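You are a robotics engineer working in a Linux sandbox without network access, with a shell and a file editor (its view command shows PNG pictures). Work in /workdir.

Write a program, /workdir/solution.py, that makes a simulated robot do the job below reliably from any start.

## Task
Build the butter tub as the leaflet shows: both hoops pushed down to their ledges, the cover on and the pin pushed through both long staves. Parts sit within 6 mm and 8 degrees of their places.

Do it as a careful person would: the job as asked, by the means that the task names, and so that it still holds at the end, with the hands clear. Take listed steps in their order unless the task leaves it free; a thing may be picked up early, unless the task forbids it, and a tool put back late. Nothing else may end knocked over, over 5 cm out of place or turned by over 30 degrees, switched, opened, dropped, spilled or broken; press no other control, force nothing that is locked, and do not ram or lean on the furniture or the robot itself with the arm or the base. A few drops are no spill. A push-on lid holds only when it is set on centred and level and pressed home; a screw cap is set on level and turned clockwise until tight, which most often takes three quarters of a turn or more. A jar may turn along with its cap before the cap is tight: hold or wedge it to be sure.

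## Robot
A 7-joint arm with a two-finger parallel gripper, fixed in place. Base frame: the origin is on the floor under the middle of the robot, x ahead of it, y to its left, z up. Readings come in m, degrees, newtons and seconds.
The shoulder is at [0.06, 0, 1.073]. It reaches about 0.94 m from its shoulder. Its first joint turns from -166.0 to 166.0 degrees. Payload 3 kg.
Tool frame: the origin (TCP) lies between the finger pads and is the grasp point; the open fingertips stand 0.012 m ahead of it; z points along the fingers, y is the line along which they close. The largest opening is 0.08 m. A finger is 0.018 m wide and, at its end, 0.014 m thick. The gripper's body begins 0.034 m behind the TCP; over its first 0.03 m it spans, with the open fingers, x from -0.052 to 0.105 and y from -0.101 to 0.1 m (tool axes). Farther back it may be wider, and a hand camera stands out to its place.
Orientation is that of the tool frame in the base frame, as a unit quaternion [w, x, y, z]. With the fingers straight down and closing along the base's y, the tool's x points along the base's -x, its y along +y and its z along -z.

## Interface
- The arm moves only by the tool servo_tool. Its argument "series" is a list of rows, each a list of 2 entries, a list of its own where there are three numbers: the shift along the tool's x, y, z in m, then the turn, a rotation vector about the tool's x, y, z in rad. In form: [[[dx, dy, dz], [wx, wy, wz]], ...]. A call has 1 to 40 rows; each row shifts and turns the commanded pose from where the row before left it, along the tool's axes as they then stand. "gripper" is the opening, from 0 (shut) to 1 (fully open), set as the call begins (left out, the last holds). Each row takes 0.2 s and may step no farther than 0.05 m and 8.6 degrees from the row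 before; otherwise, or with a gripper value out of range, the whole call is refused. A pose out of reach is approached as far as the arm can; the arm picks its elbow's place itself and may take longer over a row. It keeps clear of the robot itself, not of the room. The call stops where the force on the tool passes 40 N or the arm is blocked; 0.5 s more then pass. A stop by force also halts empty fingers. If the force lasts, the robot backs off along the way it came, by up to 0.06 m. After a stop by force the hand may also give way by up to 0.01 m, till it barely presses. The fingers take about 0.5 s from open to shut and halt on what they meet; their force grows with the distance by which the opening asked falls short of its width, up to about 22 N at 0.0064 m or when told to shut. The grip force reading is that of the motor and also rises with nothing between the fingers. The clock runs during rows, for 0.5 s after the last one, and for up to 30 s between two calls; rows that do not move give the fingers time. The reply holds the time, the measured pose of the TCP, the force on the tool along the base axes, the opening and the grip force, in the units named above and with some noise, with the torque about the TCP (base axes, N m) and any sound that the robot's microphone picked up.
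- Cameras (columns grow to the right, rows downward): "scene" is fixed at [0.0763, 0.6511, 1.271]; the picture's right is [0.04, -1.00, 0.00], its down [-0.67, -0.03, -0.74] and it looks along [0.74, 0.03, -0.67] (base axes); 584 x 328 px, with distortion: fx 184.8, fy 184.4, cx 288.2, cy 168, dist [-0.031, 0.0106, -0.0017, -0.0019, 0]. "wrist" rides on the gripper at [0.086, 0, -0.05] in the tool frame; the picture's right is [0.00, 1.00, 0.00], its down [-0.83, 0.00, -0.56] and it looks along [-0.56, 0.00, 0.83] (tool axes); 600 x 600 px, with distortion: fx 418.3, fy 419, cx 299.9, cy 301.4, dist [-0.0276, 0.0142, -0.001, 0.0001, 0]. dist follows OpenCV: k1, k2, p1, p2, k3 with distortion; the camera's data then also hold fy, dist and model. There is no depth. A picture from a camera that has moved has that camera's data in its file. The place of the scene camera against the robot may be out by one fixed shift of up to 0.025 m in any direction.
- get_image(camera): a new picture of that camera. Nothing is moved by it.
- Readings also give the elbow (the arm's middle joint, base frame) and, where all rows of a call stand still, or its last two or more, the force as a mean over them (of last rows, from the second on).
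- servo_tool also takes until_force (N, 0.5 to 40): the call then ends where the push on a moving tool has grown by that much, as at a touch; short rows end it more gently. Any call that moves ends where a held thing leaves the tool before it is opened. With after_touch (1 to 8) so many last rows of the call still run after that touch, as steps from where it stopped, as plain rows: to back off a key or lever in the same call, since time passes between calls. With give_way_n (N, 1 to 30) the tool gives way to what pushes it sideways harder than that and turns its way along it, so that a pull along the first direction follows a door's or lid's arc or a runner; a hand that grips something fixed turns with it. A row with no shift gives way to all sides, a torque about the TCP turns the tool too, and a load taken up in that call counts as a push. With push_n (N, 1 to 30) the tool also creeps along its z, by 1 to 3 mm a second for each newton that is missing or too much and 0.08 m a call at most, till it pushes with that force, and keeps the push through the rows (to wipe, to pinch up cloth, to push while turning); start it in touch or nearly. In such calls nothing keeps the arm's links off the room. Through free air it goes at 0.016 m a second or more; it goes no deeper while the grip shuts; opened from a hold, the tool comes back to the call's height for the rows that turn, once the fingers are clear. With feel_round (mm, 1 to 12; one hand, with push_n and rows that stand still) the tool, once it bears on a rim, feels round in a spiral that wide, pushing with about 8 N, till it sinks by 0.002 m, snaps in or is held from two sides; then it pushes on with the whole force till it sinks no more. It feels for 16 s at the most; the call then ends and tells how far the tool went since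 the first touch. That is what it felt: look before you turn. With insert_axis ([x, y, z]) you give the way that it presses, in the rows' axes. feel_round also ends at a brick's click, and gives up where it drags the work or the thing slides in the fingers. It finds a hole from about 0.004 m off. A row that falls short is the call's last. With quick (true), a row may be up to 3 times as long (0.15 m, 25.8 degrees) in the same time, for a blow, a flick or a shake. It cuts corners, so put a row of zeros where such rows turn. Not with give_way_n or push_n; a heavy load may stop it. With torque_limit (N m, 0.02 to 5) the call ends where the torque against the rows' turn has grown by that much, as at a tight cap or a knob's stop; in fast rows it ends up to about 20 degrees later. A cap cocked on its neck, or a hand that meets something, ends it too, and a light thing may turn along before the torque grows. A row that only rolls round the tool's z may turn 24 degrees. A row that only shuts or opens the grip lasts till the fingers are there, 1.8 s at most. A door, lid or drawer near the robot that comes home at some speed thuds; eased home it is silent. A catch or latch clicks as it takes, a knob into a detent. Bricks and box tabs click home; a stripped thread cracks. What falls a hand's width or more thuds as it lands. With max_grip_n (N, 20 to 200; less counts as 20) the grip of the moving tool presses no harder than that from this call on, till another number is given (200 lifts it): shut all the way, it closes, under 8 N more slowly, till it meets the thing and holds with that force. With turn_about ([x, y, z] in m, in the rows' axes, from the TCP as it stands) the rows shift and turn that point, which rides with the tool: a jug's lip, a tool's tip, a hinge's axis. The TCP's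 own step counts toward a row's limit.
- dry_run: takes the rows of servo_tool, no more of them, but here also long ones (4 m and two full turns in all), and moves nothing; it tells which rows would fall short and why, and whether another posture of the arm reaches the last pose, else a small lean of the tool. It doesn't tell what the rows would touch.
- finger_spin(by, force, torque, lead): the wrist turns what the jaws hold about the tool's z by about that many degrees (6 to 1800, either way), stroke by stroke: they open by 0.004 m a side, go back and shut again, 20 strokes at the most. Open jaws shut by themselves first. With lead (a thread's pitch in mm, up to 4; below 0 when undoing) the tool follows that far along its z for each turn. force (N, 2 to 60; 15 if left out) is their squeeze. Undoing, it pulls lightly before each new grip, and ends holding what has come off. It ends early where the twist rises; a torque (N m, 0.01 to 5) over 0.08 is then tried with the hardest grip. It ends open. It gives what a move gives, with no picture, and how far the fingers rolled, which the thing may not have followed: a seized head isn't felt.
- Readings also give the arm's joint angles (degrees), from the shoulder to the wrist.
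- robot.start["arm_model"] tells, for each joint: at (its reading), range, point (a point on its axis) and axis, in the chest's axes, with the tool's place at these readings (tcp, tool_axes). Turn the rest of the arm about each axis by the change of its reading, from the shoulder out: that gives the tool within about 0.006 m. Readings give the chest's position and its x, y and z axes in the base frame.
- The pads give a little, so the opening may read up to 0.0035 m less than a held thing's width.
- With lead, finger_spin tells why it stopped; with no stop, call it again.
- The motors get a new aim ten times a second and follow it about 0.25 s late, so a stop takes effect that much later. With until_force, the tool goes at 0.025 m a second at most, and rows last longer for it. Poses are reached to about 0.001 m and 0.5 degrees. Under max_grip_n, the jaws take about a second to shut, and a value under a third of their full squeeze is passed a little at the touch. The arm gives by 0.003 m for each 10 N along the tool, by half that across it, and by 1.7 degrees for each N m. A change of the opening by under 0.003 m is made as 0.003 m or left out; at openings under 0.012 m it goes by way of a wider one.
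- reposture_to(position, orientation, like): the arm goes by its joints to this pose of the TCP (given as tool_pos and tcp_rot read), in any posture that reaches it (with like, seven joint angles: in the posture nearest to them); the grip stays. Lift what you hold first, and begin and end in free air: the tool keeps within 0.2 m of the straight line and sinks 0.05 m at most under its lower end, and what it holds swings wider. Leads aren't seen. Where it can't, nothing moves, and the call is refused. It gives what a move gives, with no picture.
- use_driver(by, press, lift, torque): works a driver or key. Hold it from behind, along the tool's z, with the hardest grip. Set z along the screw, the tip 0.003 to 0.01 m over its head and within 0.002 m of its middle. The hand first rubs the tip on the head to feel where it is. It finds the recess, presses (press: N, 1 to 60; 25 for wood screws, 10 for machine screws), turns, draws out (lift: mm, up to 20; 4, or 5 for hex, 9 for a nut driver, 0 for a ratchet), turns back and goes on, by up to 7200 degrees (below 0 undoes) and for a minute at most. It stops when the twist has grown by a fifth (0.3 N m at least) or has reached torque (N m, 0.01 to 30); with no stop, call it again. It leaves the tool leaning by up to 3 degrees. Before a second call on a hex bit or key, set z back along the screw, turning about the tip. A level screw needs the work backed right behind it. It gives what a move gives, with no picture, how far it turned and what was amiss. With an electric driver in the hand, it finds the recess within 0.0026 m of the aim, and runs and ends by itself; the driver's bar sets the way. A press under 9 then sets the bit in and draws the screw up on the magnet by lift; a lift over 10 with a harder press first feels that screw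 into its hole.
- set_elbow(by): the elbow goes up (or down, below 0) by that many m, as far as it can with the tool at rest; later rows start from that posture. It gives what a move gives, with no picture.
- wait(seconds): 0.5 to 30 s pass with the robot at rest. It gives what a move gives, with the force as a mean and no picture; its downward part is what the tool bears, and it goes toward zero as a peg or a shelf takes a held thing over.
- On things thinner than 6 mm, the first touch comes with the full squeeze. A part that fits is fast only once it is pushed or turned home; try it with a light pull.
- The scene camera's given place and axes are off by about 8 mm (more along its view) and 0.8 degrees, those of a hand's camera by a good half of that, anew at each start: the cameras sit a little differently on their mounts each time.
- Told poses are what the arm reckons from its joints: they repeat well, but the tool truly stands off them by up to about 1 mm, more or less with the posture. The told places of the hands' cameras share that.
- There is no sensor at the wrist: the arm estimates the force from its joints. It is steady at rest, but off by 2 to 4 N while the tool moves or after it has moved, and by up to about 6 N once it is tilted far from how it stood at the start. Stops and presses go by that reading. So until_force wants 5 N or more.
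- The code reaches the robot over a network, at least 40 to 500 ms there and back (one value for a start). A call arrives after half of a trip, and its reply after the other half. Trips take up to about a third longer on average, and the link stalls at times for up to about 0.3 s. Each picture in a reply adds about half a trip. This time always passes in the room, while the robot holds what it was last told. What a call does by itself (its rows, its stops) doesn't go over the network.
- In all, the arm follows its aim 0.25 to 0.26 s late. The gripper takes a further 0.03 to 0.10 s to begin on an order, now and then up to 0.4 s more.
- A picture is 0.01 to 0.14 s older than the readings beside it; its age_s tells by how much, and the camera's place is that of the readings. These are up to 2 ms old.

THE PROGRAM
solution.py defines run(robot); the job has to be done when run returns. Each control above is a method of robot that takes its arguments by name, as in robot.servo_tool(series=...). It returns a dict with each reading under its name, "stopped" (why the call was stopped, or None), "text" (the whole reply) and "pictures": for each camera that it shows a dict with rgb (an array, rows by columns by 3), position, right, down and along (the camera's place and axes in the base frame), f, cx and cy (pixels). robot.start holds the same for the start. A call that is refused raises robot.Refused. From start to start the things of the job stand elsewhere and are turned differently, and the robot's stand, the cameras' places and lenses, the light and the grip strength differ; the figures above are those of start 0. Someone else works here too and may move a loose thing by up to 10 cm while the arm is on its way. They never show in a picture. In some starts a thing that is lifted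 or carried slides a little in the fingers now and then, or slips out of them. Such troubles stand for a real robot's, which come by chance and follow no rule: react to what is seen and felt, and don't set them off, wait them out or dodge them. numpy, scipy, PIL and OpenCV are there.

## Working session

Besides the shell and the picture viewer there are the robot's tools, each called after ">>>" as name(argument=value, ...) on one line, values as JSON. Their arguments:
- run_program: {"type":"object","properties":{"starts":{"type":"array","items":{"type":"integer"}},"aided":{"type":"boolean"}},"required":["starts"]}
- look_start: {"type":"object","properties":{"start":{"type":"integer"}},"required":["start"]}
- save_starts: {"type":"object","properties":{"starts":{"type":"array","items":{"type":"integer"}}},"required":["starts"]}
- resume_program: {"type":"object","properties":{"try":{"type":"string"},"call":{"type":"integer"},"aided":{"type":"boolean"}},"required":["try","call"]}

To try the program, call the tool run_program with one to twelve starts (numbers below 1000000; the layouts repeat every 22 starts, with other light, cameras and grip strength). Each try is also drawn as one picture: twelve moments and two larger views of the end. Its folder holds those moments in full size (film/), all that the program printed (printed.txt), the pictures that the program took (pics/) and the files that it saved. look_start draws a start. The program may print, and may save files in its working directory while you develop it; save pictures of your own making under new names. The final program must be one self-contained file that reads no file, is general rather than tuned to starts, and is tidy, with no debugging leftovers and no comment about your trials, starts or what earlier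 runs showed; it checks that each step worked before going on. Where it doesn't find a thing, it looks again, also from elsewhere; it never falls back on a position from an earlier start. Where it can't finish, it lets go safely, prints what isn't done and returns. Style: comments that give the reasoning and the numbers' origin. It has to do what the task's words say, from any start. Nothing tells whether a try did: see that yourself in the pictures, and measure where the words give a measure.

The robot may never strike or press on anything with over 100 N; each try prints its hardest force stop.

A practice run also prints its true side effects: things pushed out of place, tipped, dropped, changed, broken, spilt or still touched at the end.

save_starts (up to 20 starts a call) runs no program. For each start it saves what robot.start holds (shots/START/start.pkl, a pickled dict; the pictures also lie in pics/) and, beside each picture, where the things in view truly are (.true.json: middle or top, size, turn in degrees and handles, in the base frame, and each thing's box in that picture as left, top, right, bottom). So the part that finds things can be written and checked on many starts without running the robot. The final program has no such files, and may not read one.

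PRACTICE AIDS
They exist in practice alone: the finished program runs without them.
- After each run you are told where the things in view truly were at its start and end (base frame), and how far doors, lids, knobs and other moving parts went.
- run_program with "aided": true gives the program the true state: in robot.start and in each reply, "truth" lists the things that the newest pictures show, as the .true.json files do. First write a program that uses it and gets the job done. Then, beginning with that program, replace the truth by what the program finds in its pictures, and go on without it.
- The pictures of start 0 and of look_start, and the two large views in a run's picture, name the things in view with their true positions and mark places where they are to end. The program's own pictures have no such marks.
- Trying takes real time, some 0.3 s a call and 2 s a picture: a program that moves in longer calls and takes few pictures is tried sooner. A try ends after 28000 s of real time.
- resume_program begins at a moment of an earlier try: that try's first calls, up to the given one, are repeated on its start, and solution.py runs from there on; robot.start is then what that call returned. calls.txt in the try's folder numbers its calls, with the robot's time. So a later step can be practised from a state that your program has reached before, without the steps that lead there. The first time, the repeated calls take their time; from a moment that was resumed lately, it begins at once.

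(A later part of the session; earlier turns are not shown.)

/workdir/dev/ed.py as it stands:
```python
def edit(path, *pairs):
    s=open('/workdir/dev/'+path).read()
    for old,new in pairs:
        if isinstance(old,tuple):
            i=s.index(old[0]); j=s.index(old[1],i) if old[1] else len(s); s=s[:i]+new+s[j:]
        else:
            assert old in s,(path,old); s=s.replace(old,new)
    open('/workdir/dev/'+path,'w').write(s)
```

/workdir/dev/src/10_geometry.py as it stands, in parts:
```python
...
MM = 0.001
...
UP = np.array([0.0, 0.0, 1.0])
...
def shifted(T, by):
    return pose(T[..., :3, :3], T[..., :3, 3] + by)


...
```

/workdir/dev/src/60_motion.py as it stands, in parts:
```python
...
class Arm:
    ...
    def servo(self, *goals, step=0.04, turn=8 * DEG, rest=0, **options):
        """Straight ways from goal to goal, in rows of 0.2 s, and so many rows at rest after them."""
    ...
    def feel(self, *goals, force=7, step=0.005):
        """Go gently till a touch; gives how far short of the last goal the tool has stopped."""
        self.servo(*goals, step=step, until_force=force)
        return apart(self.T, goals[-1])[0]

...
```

```bash
cd /workdir/dev && ls -la src ex | head -60; wc -l src/*.py; cat build.py; cat ex/full.py
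```

```text
ex:
total 52
drwxr-xr-x 2 agent agent 4096 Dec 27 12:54 .
drwxr-xr-x 4 agent agent 4096 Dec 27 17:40 ..
-rw-r--r-- 1 agent agent  466 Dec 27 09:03 e1.py
-rw-r--r-- 1 agent agent 3314 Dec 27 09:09 e2.py
-rw-r--r-- 1 agent agent 3297 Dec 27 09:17 e3.py
-rw-r--r-- 1 agent agent 2777 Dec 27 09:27 e4.py
-rw-r--r-- 1 agent agent  721 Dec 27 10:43 e5.py
-rw-r--r-- 1 agent agent  638 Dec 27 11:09 e6.py
-rw-r--r-- 1 agent agent 1816 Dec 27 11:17 e7.py
-rw-r--r-- 1 agent agent  388 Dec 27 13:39 full.py
-rw-r--r-- 1 agent agent  615 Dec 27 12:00 holes.py
-rw-r--r-- 1 agent agent  629 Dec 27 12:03 res.py
-rw-r--r-- 1 agent agent 1038 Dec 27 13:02 rp.py

src:
total 192
drwxr-xr-x 2 agent agent  4096 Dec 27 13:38 .
drwxr-xr-x 4 agent agent  4096 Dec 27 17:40 ..
-rw-r--r-- 1 agent agent  6100 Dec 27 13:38 10_geometry.py
-rw-r--r-- 1 agent agent 11031 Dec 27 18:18 20_parts.py
-rw-r--r-- 1 agent agent  6429 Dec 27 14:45 30_arm.py
-rw-r--r-- 1 agent agent 17333 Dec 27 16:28 40_vision.py
-rw-r--r-- 1 agent agent 24986 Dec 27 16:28 50_finding.py
-rw-r--r-- 1 agent agent  8958 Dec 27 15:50 60_motion.py
-rw-r--r-- 1 agent agent 23873 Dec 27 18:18 70_scene.py
-rw-r--r-- 1 agent agent 15534 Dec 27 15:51 80_grasps.py
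-rw-r--r-- 1 agent agent 16567 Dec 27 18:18 82_places.py
-rw-r--r-- 1 agent agent  8038 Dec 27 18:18 84_plans.py
-rw-r--r-- 1 agent agent 16686 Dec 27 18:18 86_hand.py
-rw-r--r-- 1 agent agent  6757 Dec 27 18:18 90_job.py
   186 src/10_geometry.py
   218 src/20_parts.py
   145 src/30_arm.py
   337 src/40_vision.py
   476 src/50_finding.py
   194 src/60_motion.py
   436 src/70_scene.py
   323 src/80_grasps.py
   262 src/82_places.py
   194 src/84_plans.py
   311 src/86_hand.py
   155 src/90_job.py
  3237 total
import glob,sys
src=''.join(open(f).read().rstrip()+'\n\n\n' for f in sorted(glob.glob('/workdir/dev/src/*.py')))
if len(sys.argv)>1:
    ex=open(sys.argv[1]).read()
    if len(sys.argv)>2: ex=ex.replace('RUN',sys.argv[2]).replace('CALL',sys.argv[3])
    src+=open('/workdir/dev/devkit.py').read()+'\n\n'+ex
compile(src,'solution','exec')
open('/workdir/solution.py','w').write(src.rstrip()+'\n')
_run = run
_print = print
_notes = []
def print(*a, **k):
    with open('trace.txt', 'a') as f: _print(*a, **k, file=f)
    s = ' '.join(map(str, a))
    if any(w in s for w in ('Trouble', 'BUG', 'ENTER', 'STOP', 'BOARD', 'Not done', 'is built')): _notes.append(s.strip()[:100])
def run(robot):
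    robot = Counted(robot); trace(robot)
    _run(robot)
    _print('\n'.join(_notes[-14:]))
```

```bash
cd /workdir/dev && cat src/86_hand.py
```

```text
# ------------------------------------------------------------------ handling the parts


class Hand:
    """Takes, carries, sets down and slides parts. Each step is checked by touch or by sight."""

    def __init__(self, scene):
        self.scene, self.arm = scene, scene.arm
        self.part = self.grip = self.width = None       # what it holds, and that part's pose in the tool frame

    @property
    def boxes(self):
        held = placed(self.grip, self.part.shape.boxes) if self.part else NO_BOXES
        return np.concatenate([hand_boxes(self.arm.opening), held])

    def go(self, q, goal):
        travel(self.arm, q, goal, self.boxes, self.scene.obstacles(self.part))

    def back_out(self):
        """If the hand stands so tightly that no way up is clear, it feels its way to where there is the most room."""
        arm, tool, obstacles = self.arm, self.boxes, self.scene.obstacles(self.part)
        if room_on_way(arm.q, tool, obstacles) > 0.02 or len(ways_up(arm.q, tool, obstacles)) > 1:
            return
        steps = [rise * UP + 0.06 * level_dir(a * DEG) for rise in (0.02, 0.1) for a in range(0, 360, 45)] + [0.1 * UP]
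        ways = [follow(arm.q, between(arm.T, shifted(arm.T, step), 0.02, 1)) for step in steps]
        merits = [-np.inf if way is None else room_on_way(way[-1], tool, obstacles) + 3 * room_on_way(way, tool, obstacles)
                  for way in ways]
        arm.feel(shifted(arm.T, steps[np.argmax(merits)]), force=8)

    def glance(self, part, views):
        """A last look, for someone may have moved the part meanwhile. Gives the small motion by which its pose changed."""
        scene, view, before = self.scene, self.arm.picture(), part.T
        here = scene.refit(part, [view], (4, 3, 2))
        if here.shown > 150 and (here.score < 0.3 or norm(here.middle - part.middle) > 6 * MM):
            scene.views = []
            raise Trouble(f"the {part.shape.name} seems to have moved")
        part.T = scene.refit(part, views + [view], (3, 2, 2)).T
        scene.views = []
        return part.T @ inv(before)

    def take(self, part, hold, views):
        arm = self.arm
        opening = opening_for(hold.width, PLAY)
        arm.grip(opening)
        # A symmetric part is from now on reckoned in the turn for which the grasp was planned.
        part.failed, part.T = [inv(hold.T) @ part.T @ T for T in part.failed], hold.T
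        goal = hold.T @ hold.grasp
        part.failed.append(hold.grasp)      # till it has been set down well
        self.go(hold.q_empty, shifted(goal, hold.way))
        goal = self.glance(part, views) @ goal
        # Where the bite is small, the fingertips go on till they feel what the part lies on.
        deeper = 2.5 * MM * hold.shallow
        arm.servo(shifted(goal, hold.way))
        if arm.feel(goal, shifted(goal, -deeper * UP)) < deeper + 2.5 * MM:
            arm.grip(0)
            self.width = hold.width
            if self.is_gripping():
                self.part, self.grip = part, inv(arm.T) @ part.T
                return self.lift(hold)
            arm.grip(opening)
        arm.feel(shifted(goal, hold.way), force=15)
        raise Trouble(f"the fingers did not get hold of the {part.shape.name}")

    def is_gripping(self):
        # The pads give by up to 3.5 mm.
        return max(self.width - 5 * MM, 0.35 * self.width) < self.arm.opening < self.width + 2.5 * MM

    def lift(self, hold):
        """Lift the part free, and see that it still sits well enough in the fingers to be carried."""
        arm, part, start, way, gripped = self.arm, self.part, self.arm.T, hold.laden[-1], self.grip
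        if arm.feel(shifted(start, 0.3 * way), force=14) > 4 * MM and self.is_gripping():
            arm.servo(start)
            self.let_go(hold.way)
            raise Trouble(f"the {part.shape.name} is caught on something")
        arm.servo(shifted(start, way), step=0.015)
        if not self.measure():
            arm.feel(start, force=6)
            self.let_go(hold.way)
            self.scene.look_round(part.middle)
            raise Trouble(f"the {part.shape.name} was not to be seen in the fingers")
        if apart(inv(gripped), inv(self.grip))[0] > 6 * MM and point_gaps(arm.T[None, :3, 3], part.boxes).min() > 3 * MM:
            raise Trouble(f"the {part.shape.name} has slid to the ends of the fingers")

    def measure(self):
        """See how the part sits in the fingers, for it may slide or swing. Gives the view, if it shows that."""
        arm, part, view = self.arm, self.part, self.arm.picture(with_fingers=True)
        if not self.is_gripping():
            self.part = None
            self.scene.forget(part)
            self.let_go(0.03 * UP)
            self.scene.look_round(arm.T[:3, 3], 0.16)
            raise Trouble(f"the {part.shape.name} slipped out of the fingers")
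        cover = np.concatenate([placed(arm.T, grown(fingers(arm.opening + MM), -0.5 * MM)), solid(self.scene.built.values())])
        held = held_pose(part.shape, arm.T, self.grip, view, cover)
        if held:
            if part.shape is PIN:       # its roll cannot be seen
                held.T = pose(axes(held.T[:3, 2], (arm.T @ self.grip)[:3, 0]), held.T[:3, 3])
            self.grip, part.T = inv(arm.T) @ held.T, held.T
        return held and view

    def best_drop(self, places):
        """The best hold in which the part, as it sits in the fingers, can be brought to one of the places; or None."""
        arm, obstacles = self.arm, self.scene.obstacles(self.part)
        grasp = Grasps(inv(self.grip)[None], np.array([self.width]), np.zeros(1), np.zeros(1), np.zeros(1, bool))
        for squeeze in (0, 1.5 * MM, 3 * MM):
            ends = drops(self.part.shape, grasp, places, obstacles, squeeze)
            for hold in ends:       # once the hand is there, it had better stay
                hold.cost -= close_to(shifted(hold.T, hold.laden[-1]), arm.T @ self.grip, 0.03, 15 * DEG)
            for _ in range(6):
                plan = cheapest([ends], obstacles)
                if not plan:
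                    break
                if route(arm.q, plan[0].q_laden, self.boxes, obstacles) is not None:
                    return plan[0]
                ends.remove(plan[0])
        return None

    def bring(self, places):
        """Carry the part to where the way into the best of the places begins; gives the hold and a view from there.

        If it has slid on the way, the hand may have to stand otherwise, so that is planned anew.
        """
        for allowed in (2, 2, 4, 5):
            grip, hold = self.grip, self.best_drop(places)
            if not hold:
                break
            try:
                self.go(hold.q_laden, shifted(hold.T @ hold.grasp, hold.laden[-1]))
            finally:
                view = self.measure()
            if not view:
                break
            if close_to(grip, self.grip, allowed * MM, allowed * DEG):
                return hold, view
        raise Trouble(f"held as it is, the {self.part.shape.name} cannot be put there")

    def put(self, places):
        """Set the part down in one of the places, and let go once it is felt to rest there. Gives the place."""
        arm, part = self.arm, self.part
        # If it catches on an edge, it tries a little to each side.
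        for aside in ((0, 0), (0, 0), (1.5, 0), (-1.5, 0), (0, 1.5), (0, -1.5)):
            hold, view = self.bring(places)
            place, places = hold.place, [hold.place]
            if place.frame is self.scene.board:
                self.scene.refit_board([view], self.in_front())
            elif not self.sees_tub(view):
                raise Trouble("the tub is not where it was")
            if self.enter(place, pose(p=(*np.multiply(aside, MM), 0)) @ inv(place.T) @ hold.T):
                part.T, part.failed = arm.T @ self.grip, []
                self.let_go(hold.way)
                return place
        self.scene.misses.append(places[0].T[:3, 3])
        raise Trouble(f"the {part.shape.name} does not go in")

    def in_front(self):
        """The boxes of the fingers and the held part, which hide some of the camera's view."""
        self.part.T = self.arm.T @ self.grip
        return grown(np.concatenate([placed(self.arm.T, fingers(self.arm.opening)), self.part.boxes]), MM)

    def sees_tub(self, view):
        return self.scene.refit_tub([view], self.in_front())

    def enter(self, place, local):
        """Lead the held part to this pose in the place's frame. If it does not get there, lead it out again and give False."""
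        arm, back = self.arm, unit(place.entry[0])
        offsets, passed, start, tub_seen = place.entry[::-1] + [np.zeros(3)], [arm.aim], place.frame.middle, True
        for leg in list(zip(offsets, offsets[1:])) if place.watched else [offsets]:
            last, grip = leg[-1] is offsets[-1], self.grip
            way = [shifted(place.T @ local @ inv(grip), offset) for offset in leg]
            arm.feel(*way, shifted(way[-1], -last * place.beyond * back), force=place.force if last else 6, step=0.004)
            passed += [T for T in way[:-1] if place.watched or dot(T[:3, 3] - arm.T[:3, 3], back) > -MM]
            off = arm.T[:3, 3] - way[-1][:3, 3]
            if dot(off, back) > place.slack or norm(np.cross(off, back)) > 3 * MM or not self.is_gripping():
                break
            if place.watched and not (last and place.beyond):       # a touch in the right place needs no look
                view = arm.picture(with_fingers=True) if norm(leg[-1]) < place.hidden else self.measure()
                tub_seen = not view or self.sees_tub(view)
                pushed = dot(start - place.frame.middle, unit(leg[0] - leg[1]))
                if not tub_seen or pushed > 3 * MM or not close_to(grip, self.grip, 5 * MM, 4 * DEG):
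                    break
        else:
            return True
        arm.feel(*passed[::-1], force=15)
        if not tub_seen:
            raise Trouble("the tub has moved")
        return False

    def put_anyhow(self):
        """However the part may hang, lower it over the roomiest spot in reach till it touches, and let go."""
        arm, scene = self.arm, self.scene
        x, y = np.meshgrid(np.arange(-0.36, 0.37, 0.03), np.arange(-0.15, 0.06, 0.03))
        spots = apply(scene.board.T, np.c_[x.ravel(), y.ravel(), 0 * x.ravel()])
        tall = boxes_of(p for p in scene.parts(self.part) if p is scene.tub or p.middle[2] > scene.floor + 0.05)
        low = np.concatenate([scene.board.boxes[1:], boxes_of(scene.parts(self.part, scene.board))])
        merit = (np.minimum(point_gaps(spots, np.concatenate([scene.clutter, tall])).min(1), 0.2)
                 + np.minimum(point_gaps(spots, low).min(1), 0.1)
                 - np.maximum(0, out_from_shoulder(spots) - 0.62) - 0.1 * norm(spots - arm.T[:3, 3], axis=1))
        spot = spots[merit.argmax()]
        above = pose(axes(-UP, arm.T[:3, 0] - arm.T[:3, 2]), spot + 0.2 * UP)
        try:
            options = np.concatenate([postures(above @ pose(rot(2, a * DEG)))[:1] for a in range(0, 360, 45)])
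            q = options[np.abs(options - arm.q).max(1).argmin()]
            self.go(q, tool_pose(q))
        finally:
            arm.feel(shifted(arm.T, (spot[2] + 0.012 - arm.T[2, 3]) * UP), force=6)
            scene.forget(self.part)
            self.let_go(0.06 * UP)
        scene.look_round(spot)

    def let_go(self, way):
        self.arm.grip(opening_for(self.width, RELEASE))
        self.part = None
        self.arm.feel(shifted(self.arm.aim, way), force=15)

    def withdraw(self):
        """End with an empty hand, clear of the work."""
        if self.part:
            self.put_anyhow()
        if self.scene.board:
            self.scene.rise()

    def straighten(self, stave, place):
        """Close the fingers round the top of a leaning stave, where that top belongs."""
        arm, play = self.arm, 0.013
        grasps = grasps_of(stave.shape)
        grasps = grasps[(grasps.width < 9 * MM) & (grasps.T[:, 2, 2] < -0.97)]
        obstacles = self.scene.obstacles(stave)
        plan = cheapest([holds(place.T, grasps, play, [MM * UP], obstacles)], obstacles)
        if plan:
            goal, self.width = place.T @ plan[0].grasp, plan[0].width
            arm.grip(opening_for(self.width, play))
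            self.go(plan[0].q_empty, shifted(goal, plan[0].way))
            if arm.feel(goal) < 2.5 * MM:
                arm.grip(0)
                stave.T = place.T
            self.let_go(plan[0].way)

    def push_hoop(self, shape, sides):
        """Push a hoop down from one of these sides. Gives how far over its ledge it stays, or None if there is no way."""
        arm, found = self.arm, pushing_way(self.scene, shape, sides)
        if not found:
            return None
        q, above, home = found
        arm.grip(0)
        self.go(q, above)
        arm.feel(shifted(home, -7 * MM * UP), force=10, step=0.004)
        height = arm.T[2, 3] - home[2, 3] + 1.5 * MM        # the pads and the ledge give by that much
        arm.servo(above)
        return height

    def slide(self, move, views):
        """Press the shut fingertips on a lying part, whose pads grip better than wood on wood, and slide it."""
        arm, part = self.arm, move.part
        self.scene.slides.append(move.end)
        found = finger_path(self.scene, part, move.motions)
        if not found:
            raise Trouble(f"the fingers cannot get at the {part.shape.name} to slide it")
        q, path = found
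        arm.grip(0)
        self.go(q, shifted(path[0], 0.04 * UP))
        self.glance(part, views)
        arm.feel(shifted(path[0], -7 * MM * UP), force=6, step=0.004)
        height = arm.T[2, 3] - path[0, 2, 3]
        if abs(height) < 6 * MM:
            if move.sinks:
                arm.servo(rest=3, push_n=8)
                arm.servo(*shifted(path[1:], height * UP), step=0.003, turn=2 * DEG, push_n=8)
            else:
                # The arm gives by 3 mm for each 10 N, so this presses with about 8 N.
                arm.servo(shifted(path[0], (height - 2 * MM) * UP))
                arm.feel(*shifted(path[1:], (height - 2 * MM) * UP), force=15)
        arm.aim = arm.T
        done = norm((arm.T[:3, 3] - path[-1, :3, 3])[:2]) < 0.01
        part.T = move.end if done else pose(arm.T[:3, :3], np.r_[arm.T[:2, 3], path[0, 2, 3]]) @ inv(path[0]) @ part.T
        arm.servo(shifted(arm.T, 0.04 * UP))


def held_pose(shape, tool, grip, view, cover):
    """The held part as fitted to one view, from its last grip and from ways in which it may have slipped; or None."""
    def attempt(T, reaches):
        return rate(fit(Part(shape, T), [view], cover, reaches, LOOSE / 4), [view], cover)

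    def slipped(swings, tilts, shifts):
        return np.array([tool @ pose(rot(1, swing * DEG) @ rot(0, tilt * DEG), (x * MM, 0, z * MM)) @ grip
                         for swing, tilt, (x, z) in product(swings, tilts, shifts)])

    def likeliest(guesses, count):
        i = np.flatnonzero(shape.crease)[::2]
        along = shape.along[i] @ np.swapaxes(guesses[:, :3, :3], 1, 2)
        value, shown = view.evidence(apply(guesses, shape.points[i]), along, view.broad_edges())
        merit = np.minimum(value, 1).sum(1) / (shown.sum(1) + 0.3 * len(i))
        return [attempt(T, (8, 5, 3, 2, 2)) for T in guesses[np.argsort(-merit)[:count]]]

    def best(fits, least):
        # The part has to lie between the pads.
        fits = [f for f in fits if f.score > least and point_gaps(apply(tool, [0.008 * UP]), f.boxes).min() < 0.011]
        return likeliest_fit(fits, tool @ grip)

    close = [attempt(tool @ grip, reaches) for reaches in ((4, 3, 2, 2), (12, 8, 5, 3, 2, 2))]
    if shape in STAVES and not best(close, 0.78):
        # It may roll over its bevels, and at its end near the camera a millimetre is a dozen pixels.
        close += [attempt(tool @ grip @ nudged(np.eye(4), shape.middle, np.array([0, 0, along * MM, 0, 0, roll * DEG])),
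                          (30, 20, 14, 9, 6, 4, 3, 2, 2)) for roll in (0, -7, 7, -14, 14, -21, 21) for along in (0, -2.5, 2.5)]
    if not best(close, 0.66):
        down = -tool[2, [0, 2]]
        shifts = [d * down + step for d in range(0, 25, 3) for step in ((0, 0), (3, 0), (-3, 0), (0, 3), (0, -3))]
        close += likeliest(slipped(range(-9, 10, 3), range(-8, 9, 2), shifts), 20)
    if not best(close, 0.55):
        shifts = list(product(range(-15, 16, 3), repeat=2))
        close += [f for f in likeliest(slipped(np.arange(-90, 91, 2.5), [0], shifts), 15) if f.score > 0.6]
    return best(close, 0.45) or best([f for f in close if apart(f.T, tool @ grip)[0] < 2 * MM], 0.3)
```

```bash
cd /workdir/dev && cat > e1.py <<'EOF'
from ed import edit
edit('src/86_hand.py',
("""                # The arm gives by 3 mm for each 10 N, so this presses with about 8 N.
                arm.servo(shifted(path[0], (height - 2 * MM) * UP))
                arm.feel(*shifted(path[1:], (height - 2 * MM) * UP), force=15)
""","""                # The arm gives by 3 mm for each 10 N, so this presses with about 10 N.
                pressed = shifted(path, (height - 3 * MM) * UP)
                arm.servo(pressed[0])
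                arm.feel(*pressed[1:], force=15)
"""))
EOF
python e1.py && python build.py ex/full.py && cat src/90_job.py src/84_plans.py
```

```text
# ------------------------------------------------------------------ the job


class Job:
    def __init__(self, robot):
        self.arm = Arm(robot)
        self.scene = Scene(self.arm)
        self.hand = Hand(self.scene)

    def make(self, move, goals):
        """Make a planned move from what a close look shows. Gives the place that the part went to, if it was carried."""
        scene, hand, part = self.scene, self.hand, move.part
        views = scene.check(part)
        if move.plan is None:
            hand.slide(move, views)
            scene.check(part)
            return None
        place = move.plan[1].place
        places = [goal for goal in goals if goal.name == place.name] or [place]
        move = carry(scene, part, places)
        if not move:
            raise Trouble(f"seen closely, the {part.shape.name} cannot be taken as planned")
        hand.take(part, move.plan[0], views)
        return hand.put(places)

    def at_a_loss(self, shape):
        """With no move to make, look closely at the parts of this kind, for they may be false finds, and then everywhere."""
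        self.scene.slides = self.scene.slides[-1:]
        for part in [p for p in self.scene.loose if p.shape is shape]:
            part.failed = part.failed[-1:]
            self.scene.check(part)
        self.scene.look_everywhere()
        raise Trouble(f"no {shape.name} can be taken")

    def recover(self):
        """After a trouble, what the hand holds is put somewhere safe, and the tub is looked at anew."""
        scene, hand = self.scene, self.hand
        hand.back_out()
        if not hand.part:
            return
        for choose in (stations, lying_places):
            if hand.part:
                places = choose(scene, hand.part)
                for place in places:
                    place.cost += 10 * norm(place.T[:3, 3] - hand.part.middle)
                with reported():
                    hand.put(places)
        if hand.part:
            hand.put_anyhow()
        self.check_tub()

    def check_tub(self):
        """Look whether the staves stand in their places; in doubt, look again from all sides."""
        scene = self.scene
        scene.sort_out()
        views = scene.look_into_tub()
        doubtful = scene.review_tub(views, 0.3) and LIGHT_HOOP not in scene.built
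        if doubtful or not all(scene.update(scene.built[shape], views) for shape in (COVER, PIN) if shape in scene.built):
            scene.look_round(scene.tub.middle)
        scene.sort_out()

    def straighten_staves(self):
        """A stave that leans inward by over 2.5 degrees is in its neighbour's way, so it is set upright."""
        scene = self.scene
        for k, stave in scene.built.items():
            place = groove_place(scene, k, 0.7)
            if apply(inv(place.T) @ stave.T, stave.shape.height * UP)[0] < -0.045 * stave.shape.height:
                self.hand.straighten(stave, place)

    def next_stave(self):
        """One move toward the next stave of the leaflet: the two long ones, those at the back, those in front.

        Of the short ones, those beside a long one come first, while their other side is still free.
        """
        scene = self.scene
        empty = [k for k in (0, 5, 1, 4, 2, 3, 6, 9, 7, 8) if k not in scene.built]
        shape = stave_for(empty[0])
        goals = [place for k in (empty[:1] if shape is SHORT else empty) if stave_for(k) is shape
                 for place in groove_places(scene, k)]
        move = clearing_move(scene) or next_move(scene, shape, goals)
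        place = self.make(move or self.at_a_loss(shape), goals)
        if place and place.name is not None:
            self.check_tub()
            self.straighten_staves()

    def fit_part(self, shape):
        """One move toward putting a hoop, the cover or the pin on the tub."""
        scene = self.scene
        if shape is PIN:
            scene.look_at_holes()
        goals = final_places(scene, shape)
        if self.make(next_move(scene, shape, goals) or self.at_a_loss(shape), goals) in goals:
            self.check_tub()

    def push_hoop(self, shape):
        """A hoop that is pushed on one side locks, so it is pushed from four sides in turn, till it is felt on its ledge on all."""
        scene, heights = self.scene, []
        for sides in 3 * [(234, 252, 270), (54, 72, 90), (306, 288, 270), (126, 108, 90)]:
            heights.append(self.hand.push_hoop(shape, sides))
            felt = [height for height in heights[-4:] if height is not None]
            if len(heights) >= 4 and felt and max(felt) < 2.5 * MM:
                break
        else:
            raise Trouble(f"the {shape.name} does not go down to its ledge")
        if max(felt) < -4 * MM:
            scene.forget(scene.built[shape])
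            scene.look_round(scene.tub.middle)
            raise Trouble(f"the {shape.name} is not on the tub")
        scene.pushed.add(shape)
        for k in range(10):
            scene.built[k].T = groove_place(scene, k, HOOPED_LEAN).T
        self.check_tub()

    def steps_left(self):
        """What the leaflet still asks for, in its order: the words for each step and the way to get on with it."""
        scene = self.scene
        steps = [("finding the parts", scene.survey, self.scene.surveyed),
                 ("the staves", self.next_stave, all(k in scene.built for k in range(10)))]
        for shape in HOOPS + (COVER, PIN):
            steps.append((f"putting the {shape.name} on", partial(self.fit_part, shape), shape in scene.built))
            if shape in HOOPS:
                steps.append((f"pushing the {shape.name} down", partial(self.push_hoop, shape), shape in scene.pushed))
        return [(words, step) for words, step, done in steps if not done]

    def build(self):
        """The job takes some 30 moves. It is given up after 200, or after 25 without progress."""
        best, idle = np.inf, 0
        for _ in range(200):
            left = self.steps_left()
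            still = len(left) - len(self.scene.built)
            best, idle = min(best, still), (idle + 1) * (still >= best)
            if not left or idle > 25:
                break
            with reported():
                left[0][1]()
            with reported():
                self.recover()


@contextmanager
def reported():
    """Whatever goes wrong in a step is told, and the job goes on from a new look."""
    try:
        yield
    except Exception as trouble:
        print(f"{type(trouble).__name__}: {trouble}.")


def run(robot):
    job = Job(robot)
    job.build()
    with reported():
        job.hand.withdraw()
    left = [words for words, _ in job.steps_left()]
    print(f"Not done: {', '.join(left)}." if left else "The tub is built.")
# ------------------------------------------------------------------ choosing the next move


class Move:
    """A part to be carried by a plan (the holds to take it and to set it down), or to be slid by a run of motions."""

    def __init__(self, part, plan=None, motions=None, end=None, sinks=False):
        self.part, self.plan, self.motions, self.sinks = part, plan, motions, sinks
        self.end = plan[-1].T if plan else end


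@contextmanager
def supposing(part, T):
    actual, part.T = part.T, T
    try:
        yield
    finally:
        part.T = actual


def carry(scene, part, places, then=None, extra=NO_BOXES):
    """The best move of the part to one of the places after which then() holds. With places None, any way to take it."""
    obstacles = np.concatenate([scene.obstacles(part), extra])
    starts, grasps = picks(part, scene.parts(part), obstacles)
    if not starts or places is None:
        plan = cheapest([starts], obstacles)
        return plan and Move(part, plan)
    ends = drops(part.shape, grasps, places() if callable(places) else places, obstacles)
    for _ in range(5):
        plan = cheapest([starts, ends], obstacles)
        if not plan:
            break
        with supposing(part, plan[1].T):
            good = then is None or then()
        laden = np.concatenate([hand_boxes(plan[0].width), placed(inv(plan[0].grasp), part.shape.boxes)])
        if good and route(plan[0].q_laden, plan[1].q_laden, laden, obstacles) is not None:
            return Move(part, plan)
        ends = [hold for hold in ends if not close_to(hold.T, plan[1].T, 0.02, 20 * DEG)]
    return None


def slide(scene, part, then):
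    """The shortest slide of a lying part after which then() holds."""
    if part.shape in HOOPS or (part.shape is not COVER and abs(part.T[2, 2]) > 0.5):
        return None
    refused = list(scene.slides)
    for motions, end, sinks in slides(scene, part):
        if len(refused) > len(scene.slides) + 60:
            break
        if not any(close_to(end, T, 0.015, 14 * DEG) for T in refused):
            with supposing(part, end):
                good = then()
            if good and finger_path(scene, part, motions):
                return Move(part, motions=motions, end=end, sinks=sinks)
            refused.append(end)
    return None


def stations(scene, part):
    """Where a part can wait: a stave in a slot, the others on the board."""
    return slot_places(scene, part) if part.shape in STAVES else lying_places(scene, part)


def first(moves):
    return next(filter(None, moves), None)


def uppermost(parts):
    return sorted(parts, key=lambda p: 0.02 * len(p.failed) - p.middle[2])


def moves_toward(scene, parts, goals):
    """Ever longer ways to bring one of the parts to a goal; the first move of each, or None."""
    def ready(part):
        return carry(scene, part, goals)

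    def nearly_ready(part):
        return carry(scene, part, lambda: goals + stations(scene, part))

    for part in parts:
        yield ready(part)
    for part in parts:
        yield carry(scene, part, lambda: stations(scene, part), lambda: ready(part))
    for part in (p for p in parts if p.shape in STAVES and not nearly_ready(p)):
        yield carry(scene, part, lambda: lying_places(scene, part), lambda: nearly_ready(part))


def set_aside(scene, part, avoid, then=None):
    """A move that takes a part well away from a point."""
    def away(places):
        for place in places:
            place.cost += 2 * np.exp(-norm((place.T[:3, 3] - avoid)[:2]) / 0.12)
        return [place for place in places if norm((apply(place.T, part.shape.middle) - part.middle)[:2]) > 0.03]

    return ((part.shape in STAVES and carry(scene, part, lambda: away(slot_places(scene, part)), then))
            or carry(scene, part, lambda: away(lying_places(scene, part, [avoid])), then))


def neighbours(scene, part, reach=0.14):
    """The loose parts round a part, the nearest first; those that were moved before come later."""
    near = [(gaps(part.boxes, other.boxes, reach).min(), other) for other in scene.loose if other is not part]
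    return [other for gap, other in sorted(near, key=lambda n: n[0] + 0.04 * n[1].shoves)
            if gap < reach and other.shoves < 3]


def shove(scene, other, part, then=None):
    move = set_aside(scene, other, part.middle, then)
    other.shoves += bool(move)
    return move


def making_room(scene, part, wanted):
    """A move for a neighbour without which wanted() would find a move for the part."""
    for other in neighbours(scene, part)[:4]:
        with supposing(other, shifted(other.T, UP)):
            helps = wanted()
        move = helps and shove(scene, other, part, wanted)
        if move:
            return move
    return None


def openness(scene, part):
    """How far a part lies from the tall things, less how far it lies beyond easy reach."""
    tall = np.concatenate([finished_tub(scene), boxes_of(filter(None, [scene.leaflet]))])
    return min(point_gaps(part.middle[None], tall).min(), 0.2) - max(0, out_from_shoulder(part.middle) - 0.7)


def moves_to_free(scene, parts):
    """Moves that let the hand get at one of the parts: by sliding it, or by taking its neighbours away."""
    def freeing_slide(part):
        return slide(scene, part, lambda: carry(scene, part, None))

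    def slide_to_the_open(part):
        before = openness(scene, part)
        return slide(scene, part, lambda: openness(scene, part) > before + 0.015)

    shut_in = [part for part in parts if not carry(scene, part, None)] or parts
    for part in shut_in:
        yield making_room(scene, part, partial(carry, scene, part, None))
    for part in shut_in:
        for other in neighbours(scene, part, 2 * MM):
            if other.middle[2] > part.middle[2]:
                yield shove(scene, other, part)
        yield freeing_slide(part)
    for part in shut_in:
        yield making_room(scene, part, partial(freeing_slide, part))
    for part in shut_in:
        for other in neighbours(scene, part):
            if other.middle[2] > scene.floor + 0.04 or other in neighbours(scene, part, 0.04):
                yield shove(scene, other, part)
    for part in shut_in:
        for other in neighbours(scene, part, 0.05):
            yield freeing_slide(other)
    yield from map(slide_to_the_open, shut_in)


def next_move(scene, shape, goals):
    """The next move toward one of the goals, or None. Where the hand has no room there, it is made, or the margins are cut."""
    def has_room(*without):
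        obstacles = scene.obstacles(*without)
        return cheapest([drops(shape, grasps_of(shape), goals, obstacles)], obstacles)

    parts = uppermost(p for p in scene.loose if p.shape is shape)
    move = first(moves_toward(scene, parts, goals))
    if not move and not has_room():
        if has_room(*scene.loose):
            return first(set_aside(scene, other, scene.tub.middle, has_room) for other in neighbours(scene, scene.tub, 0.2))
        for goal in goals:
            goal.squeeze = 2.5 * MM
        move = first(moves_toward(scene, parts, goals))
    return move or first(moves_to_free(scene, parts))


def clearing_move(scene):
    """A move for a part that the tub's staves would touch, or would shut in, while there is still room to get at it."""
    tub = finished_tub(scene)

    def stays_free(part):
        return gaps(part.boxes, tub).min() > 0.025 and carry(scene, part, None, extra=tub)

    def way_clear(part, near):
        then = partial(stays_free, part)
        return set_aside(scene, part, scene.tub.middle, then) or (near and slide(scene, part, then))

    for part in uppermost(p for p in scene.loose if p.shoves < 3):
        gap = gaps(part.boxes, tub, 0.15).min()
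        if gap < 0.15 and not stays_free(part):
            move = way_clear(part, gap < 0.05)
            part.shoves += bool(move)
            move = move or (gap < 0.05 and making_room(scene, part, partial(way_clear, part, True)))
            if move:
                return move
    return None
```

>>> run_program(starts=[227,238,245,252,257,263], aided=true)

```text
start 227: the program ran to its end; ended at 2306 s after 1358 calls; force stops 0; side effects: none; picture: runs/043_start227/film.png
truly, at the start (base frame, m): long stave middle [0.231, 0.794, 0.733], turned -30.0 degrees; short stave middle [0.36, 0.587, 0.758], turned -135.0 degrees; short stave middle [0.171, 0.705, 0.736], turned 20.0 degrees; short stave middle [0.441, 0.536, 0.736], turned -11.0 degrees; short stave middle [0.24, 0.559, 0.792], turned -45.0 degrees; long stave middle [0.255, 0.721, 0.766], turned -135.0 degrees; short stave middle [0.456, 0.737, 0.727], turned 155.0 degrees; short stave middle [0.395, 0.705, 0.736], turned -77.0 degrees; short stave middle [0.163, 0.636, 0.792], turned -45.0 degrees; short stave middle [0.224, 0.646, 0.751], turned -126.0 degrees; light hoop middle [0.665, 0.361, 0.738], turned -45.0 degrees; dark hoop middle [0.719, 0.07, 0.738], turned 30.0 degrees; tub cover middle [0.82, 0.253, 0.746], turned 40.0 degrees; locking pin middle [0.501, 0.287, 0.738], turned 118.0 degrees; tub bottom middle [0.523, 0.467, 0.744], turned -45.0 degrees; stave board middle [0.488, 0.431, 0.736], turned -45.0 degrees
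truly, at the end (base frame, m): long stave middle [0.48, 0.51, 0.825], turned 135.0 degrees; long stave middle [0.567, 0.424, 0.825], turned -44.0 degrees; short stave middle [0.469, 0.439, 0.797], turned -153.0 degrees; short stave middle [0.496, 0.412, 0.797], turned -117.0 degrees; short stave middle [0.462, 0.476, 0.797], turned 172.0 degrees; light hoop middle [0.523, 0.467, 0.797], turned 121.0 degrees; dark hoop middle [0.524, 0.468, 0.84], turned 65.0 degrees; tub cover middle [0.523, 0.467, 0.869], turned -44.0 degrees; locking pin middle [0.526, 0.463, 0.892], turned -45.0 degrees; stave board middle [0.488, 0.431, 0.736], turned -45.0 degrees; tub bottom middle [0.524, 0.467, 0.744], turned -45.0 degrees
[27 t45 c12] Trouble: the board is not to be seen
[52 t94 c23] Trouble: the board is not to be seen
[207 t346 c86] Trouble: the short stave was not where it had been seen
[295 t499 c95] STOP reposture_to [1.5 2.  0.8] the held thing left the tool; the commanded pose is n
[323 t533 c100] Trouble: the long stave slipped out of the fingers
[331 t550 c102] Trouble: seen closely, the long stave cannot be taken as planned
[636 t1064 c135] Trouble: seen closely, the short stave cannot be taken as planned
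[749 t1267 c148] Trouble: the short stave was not where it had been seen
[860 t1449 c157] Trouble: the short stave was not where it had been seen
The tub is built.

start 238: the program ran to its end; ended at 1958 s after 1342 calls; force stops 0; side effects: none; picture: runs/043_start238/film.png
truly, at the start (base frame, m): long stave middle [0.138, 0.756, 0.736], turned -121.0 degrees; short stave middle [0.413, 0.662, 0.747], turned -94.0 degrees; short stave middle [0.353, 0.773, 0.737], turned 125.0 degrees; short stave middle [0.446, 0.688, 0.736], turned 86.0 degrees; short stave middle [0.119, 0.69, 0.731], turned -59.0 degrees; short stave middle [0.14, 0.8, 0.727], turned -105.0 degrees; short stave middle [0.308, 0.697, 0.759], turned -130.0 degrees; short stave middle [0.237, 0.655, 0.737], turned 135.0 degrees; short stave middle [0.362, 0.534, 0.736], turned 75.0 degrees; light hoop middle [0.665, 0.361, 0.738], turned -45.0 degrees; dark hoop middle [0.714, 0.105, 0.738], turned 44.0 degrees; tub cover middle [0.827, 0.213, 0.746], turned 59.0 degrees; locking pin middle [0.482, 0.341, 0.738], turned 133.0 degrees; stave board middle [0.488, 0.431, 0.736], turned -45.0 degrees; tub bottom middle [0.523, 0.467, 0.744], turned -45.0 degrees
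truly, at the end (base frame, m): long stave middle [0.566, 0.423, 0.825], turned -45.0 degrees; short stave middle [0.468, 0.439, 0.797], turned -153.0 degrees; short stave middle [0.462, 0.477, 0.797], turned 171.0 degrees; long stave middle [0.48, 0.511, 0.825], turned 135.0 degrees; short stave middle [0.495, 0.412, 0.797], turned -117.0 degrees; light hoop middle [0.523, 0.467, 0.797], turned 89.0 degrees; dark hoop middle [0.524, 0.468, 0.84], turned -107.0 degrees; tub cover middle [0.524, 0.467, 0.869], turned -45.0 degrees; locking pin middle [0.527, 0.463, 0.892], turned -45.0 degrees; tub bottom middle [0.523, 0.467, 0.744], turned -45.0 degrees; stave board middle [0.488, 0.431, 0.736], turned -45.0 degrees
[435 t648 c82] Trouble: seen closely, the short stave cannot be taken as planned
[575 t861 c96] Trouble: held as it is, the short stave cannot be put there
[668 t996 c104] Trouble: held as it is, the short stave cannot be put there
[668 t996 c104] Trouble: held as it is, the short stave cannot be put there
[893 t1316 c128] STOP servo_tool [ 0.   1.9 -1.5] stopped in row 3: the held thing left the tool; th
[920 t1345 c130] Trouble: the short stave slipped out of the fingers
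[1168 t1717 c143] Trouble: the cover has slid to the ends of the fingers
The tub is built.

start 245: the program ran to its end; ended at 1563 s after 935 calls; force stops 0; side effects: none; picture: runs/043_start245/film.png
truly, at the start (base frame, m): long stave middle [0.12, 0.554, 0.728], turned -74.0 degrees; short stave middle [0.595, 0.145, 0.736], turned 82.0 degrees; short stave middle [0.556, 0.49, 0.736], turned -47.0 degrees; short stave middle [0.513, 0.538, 0.792], turned -118.0 degrees; short stave middle [0.318, 0.474, 0.755], turned 45.0 degrees; long stave middle [0.235, 0.499, 0.756], turned 88.0 degrees; short stave middle [0.357, 0.427, 0.754], turned -139.0 degrees; short stave middle [0.508, 0.397, 0.792], turned -92.0 degrees; short stave middle [0.421, 0.642, 0.736], turned -131.0 degrees; short stave middle [0.28, 0.642, 0.73], turned -35.0 degrees; light hoop middle [0.735, 0.219, 0.738], turned -45.0 degrees; dark hoop middle [0.736, -0.01, 0.738], turned 34.0 degrees; tub cover middle [0.931, 0.09, 0.746], turned 139.0 degrees; locking pin middle [0.471, 0.222, 0.747], turned -45.0 degrees; stave board middle [0.559, 0.29, 0.736], turned -45.0 degrees; tub bottom middle [0.594, 0.325, 0.744], turned -45.0 degrees
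truly, at the end (base frame, m): long stave middle [0.636, 0.282, 0.825], turned -45.0 degrees; short stave middle [0.533, 0.335, 0.797], turned 171.0 degrees; long stave middle [0.55, 0.369, 0.825], turned 135.0 degrees; short stave middle [0.622, 0.38, 0.797], turned 63.0 degrees; short stave middle [0.584, 0.386, 0.797], turned 99.0 degrees; short stave middle [0.538, 0.297, 0.797], turned -153.0 degrees; short stave middle [0.565, 0.271, 0.797], turned -117.0 degrees; light hoop middle [0.593, 0.326, 0.797], turned -165.0 degrees; dark hoop middle [0.593, 0.326, 0.84], turned 34.0 degrees; tub cover middle [0.593, 0.327, 0.869], turned -45.0 degrees; locking pin middle [0.594, 0.323, 0.892], turned -45.0 degrees; tub bottom middle [0.593, 0.325, 0.744], turned -45.0 degrees; stave board middle [0.558, 0.29, 0.736], turned -45.0 degrees
BOARD moved [-1.6  1.1 -0. ] [-0.   0.   0.1]
The tub is built.

start 252: the program ran to its end; ended at 2030 s after 1570 calls; force stops 0; side effects: none; picture: runs/043_start252/film.png
truly, at the start (base frame, m): long stave middle [0.227, 0.729, 0.744], turned 146.0 degrees; short stave middle [0.124, 0.68, 0.726], turned 59.0 degrees; short stave middle [0.343, 0.491, 0.736], turned 174.0 degrees; short stave middle [0.201, 0.554, 0.759], turned -160.0 degrees; short stave middle [0.443, 0.366, 0.761], turned -159.0 degrees; long stave middle [0.3, 0.746, 0.734], turned -34.0 degrees; short stave middle [0.302, 0.398, 0.759], turned 129.0 degrees; short stave middle [0.178, 0.591, 0.78], turned 50.0 degrees; short stave middle [0.143, 0.552, 0.793], turned -42.0 degrees; short stave middle [0.389, 0.654, 0.736], turned 81.0 degrees; light hoop middle [0.665, 0.29, 0.738], turned -45.0 degrees; dark hoop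 middle [0.718, -0.005, 0.738], turned 43.0 degrees; tub cover middle [0.765, 0.183, 0.746], turned 128.0 degrees; locking pin middle [0.523, 0.192, 0.738], turned -42.0 degrees; stave board middle [0.488, 0.361, 0.736], turned -45.0 degrees
truly, at the end (base frame, m): long stave middle [0.568, 0.353, 0.825], turned -45.0 degrees; short stave middle [0.532, 0.335, 0.797], turned -82.0 degrees; short stave middle [0.343, 0.491, 0.736], turned 78.0 degrees; short stave middle [0.338, 0.46, 0.745], turned 49.0 degrees; short stave middle [0.584, 0.387, 0.797], turned -9.0 degrees; long stave middle [0.48, 0.441, 0.825], turned 134.0 degrees; short stave middle [0.552, 0.451, 0.797], turned 62.0 degrees; short stave middle [0.515, 0.457, 0.797], turned 99.0 degrees; short stave middle [0.579, 0.424, 0.797], turned 27.0 degrees; short stave middle [0.462, 0.407, 0.797], turned 171.0 degrees; light hoop middle [0.665, 0.29, 0.738], turned -45.0 degrees; dark hoop middle [0.718, -0.005, 0.738], turned 43.0 degrees; tub cover middle [0.765, 0.183, 0.746], turned 128.0 degrees; locking pin middle [0.523, 0.192, 0.738], turned -42.0 degrees; stave board middle [0.488, 0.361, 0.736], turned -45.0 degrees
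[751 t1046 c122] Trouble: seen closely, the short stave cannot be taken as planned
[757 t1056 c124] Trouble: seen closely, the short stave cannot be taken as planned
[836 t1149 c136] Trouble: no short stave can be taken
[842 t1163 c138] Trouble: seen closely, the short stave cannot be taken as planned
[906 t1265 c148] Trouble: seen closely, the short stave cannot be taken as planned
[979 t1341 c158] Trouble: no short stave can be taken
[1121 t1528 c175] Trouble: no short stave can be taken
[1195 t1611 c185] Trouble: no short stave can be taken
[1268 t1690 c195] Trouble: no short stave can be taken
[1346 t1784 c205] Trouble: no short stave can be taken
[1419 t1863 c215] Trouble: no short stave can be taken
[1495 t1946 c225] Trouble: no short stave can be taken
[1570 t2030 c235] Trouble: no short stave can be taken
Not done: the staves, putting the light hoop on, pushing the light hoop down, putting the dark hoop

start 257: the program ran to its end; ended at 1752 s after 1230 calls; force stops 0; side effects: none; picture: runs/043_start257/film.png
truly, at the start (base frame, m): long stave middle [0.268, 0.763, 0.731], turned -85.0 degrees; short stave middle [0.559, 0.182, 0.736], turned 51.0 degrees; short stave middle [0.149, 0.638, 0.735], turned 8.0 degrees; short stave middle [0.605, 0.456, 0.736], turned 5.0 degrees; short stave middle [0.5, 0.55, 0.736], turned 122.0 degrees; long stave middle [0.352, 0.462, 0.735], turned 12.0 degrees; short stave middle [0.25, 0.734, 0.741], turned 78.0 degrees; short stave middle [0.229, 0.544, 0.756], turned -126.0 degrees; short stave middle [0.129, 0.584, 0.755], turned 137.0 degrees; short stave middle [0.183, 0.58, 0.756], turned -36.0 degrees; light hoop middle [0.665, 0.29, 0.738], turned -45.0 degrees; dark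 hoop middle [0.649, 0.055, 0.738], turned 152.0 degrees; tub cover middle [0.855, 0.103, 0.744], turned 162.0 degrees; locking pin middle [0.401, 0.292, 0.747], turned -45.0 degrees; tub bottom middle [0.523, 0.396, 0.744], turned -45.0 degrees
truly, at the end (base frame, m): long stave middle [0.567, 0.353, 0.825], turned -45.0 degrees; short stave middle [0.495, 0.342, 0.797], turned -117.0 degrees; short stave middle [0.468, 0.369, 0.797], turned -153.0 degrees; long stave middle [0.48, 0.44, 0.825], turned 134.0 degrees; short stave middle [0.514, 0.457, 0.797], turned 99.0 degrees; short stave middle [0.463, 0.407, 0.797], turned 171.0 degrees; light hoop middle [0.524, 0.397, 0.797], turned 91.0 degrees; dark hoop middle [0.523, 0.398, 0.84], turned 2.0 degrees; tub cover middle [0.524, 0.397, 0.869], turned -45.0 degrees; locking pin middle [0.528, 0.394, 0.892], turned -45.0 degrees; tub bottom middle [0.523, 0.396, 0.744], turned -45.0 degrees; stave board middle [0.488, 0.361, 0.736], turned -45.0 degrees; butter tub leaflet middle [0.858, 0.453, 0.853], turned -40.0 degrees
[304 t431 c75] Trouble: the long stave was not where it had been seen
The tub is built.

start 263: the program ran to its end; ended at 1874 s after 1136 calls; force stops 0; side effects: none; picture: runs/043_start263/film.png
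truly, at the start (base frame, m): long stave middle [0.254, 0.633, 0.759], turned -42.0 degrees; short stave middle [0.428, 0.266, 0.736], turned -96.0 degrees; short stave middle [0.44, 0.611, 0.742], turned 54.0 degrees; short stave middle [0.461, 0.509, 0.736], turned 107.0 degrees; short stave middle [0.059, 0.566, 0.782], turned -75.0 degrees; long stave middle [0.404, 0.603, 0.734], turned -126.0 degrees; short stave middle [0.345, 0.385, 0.736], turned -123.0 degrees; short stave middle [0.412, 0.429, 0.792], turned 109.0 degrees; short stave middle [0.301, 0.498, 0.756], turned -135.0 degrees; short stave middle [0.206, 0.681, 0.736], turned -99.0 degrees; light hoop middle [0.555, 0.185, 0.738], turned 42.0 degrees; dark hoop middle [0.674, -0.043, 0.738], turned 69.0 degrees; tub cover middle [0.805, 0.119, 0.746], turned 154.0 degrees; locking pin middle [0.365, 0.257, 0.747], turned -45.0 degrees; stave board middle [0.452, 0.325, 0.736], turned -45.0 degrees
truly, at the end (base frame, m): long stave middle [0.531, 0.317, 0.825], turned -45.0 degrees; short stave middle [0.459, 0.307, 0.798], turned -118.0 degrees; short stave middle [0.427, 0.372, 0.797], turned 170.0 degrees; short stave middle [0.48, 0.422, 0.797], turned 98.0 degrees; long stave middle [0.446, 0.406, 0.825], turned 134.0 degrees; short stave middle [0.432, 0.335, 0.798], turned -153.0 degrees; short stave middle [0.497, 0.3, 0.798], turned -82.0 degrees; light hoop middle [0.488, 0.362, 0.798], turned 55.0 degrees; dark hoop middle [0.489, 0.362, 0.84], turned 83.0 degrees; tub cover middle [0.488, 0.362, 0.869], turned 135.0 degrees; locking pin middle [0.492, 0.359, 0.892], turned -46.0 degrees; tub bottom middle [0.488, 0.361, 0.744], turned -45.0 degrees; stave board middle [0.452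, 0.326, 0.736], turned -45.0 degrees; butter tub leaflet middle [0.801, 0.465, 0.853], turned -46.0 degrees
[228 t383 c59] Trouble: the short stave seems to have moved
[256 t422 c64] Trouble: the short stave was not where it had been seen
[678 t1136 c104] Trouble: seen closely, the short stave cannot be taken as planned
[782 t1308 c116] STOP servo_tool [-0.3 -0.2  2.3] stopped in row 3: the held thing left the tool; th
[813 t1351 c118] Trouble: the short stave slipped out of the fingers
The tub is built.
```

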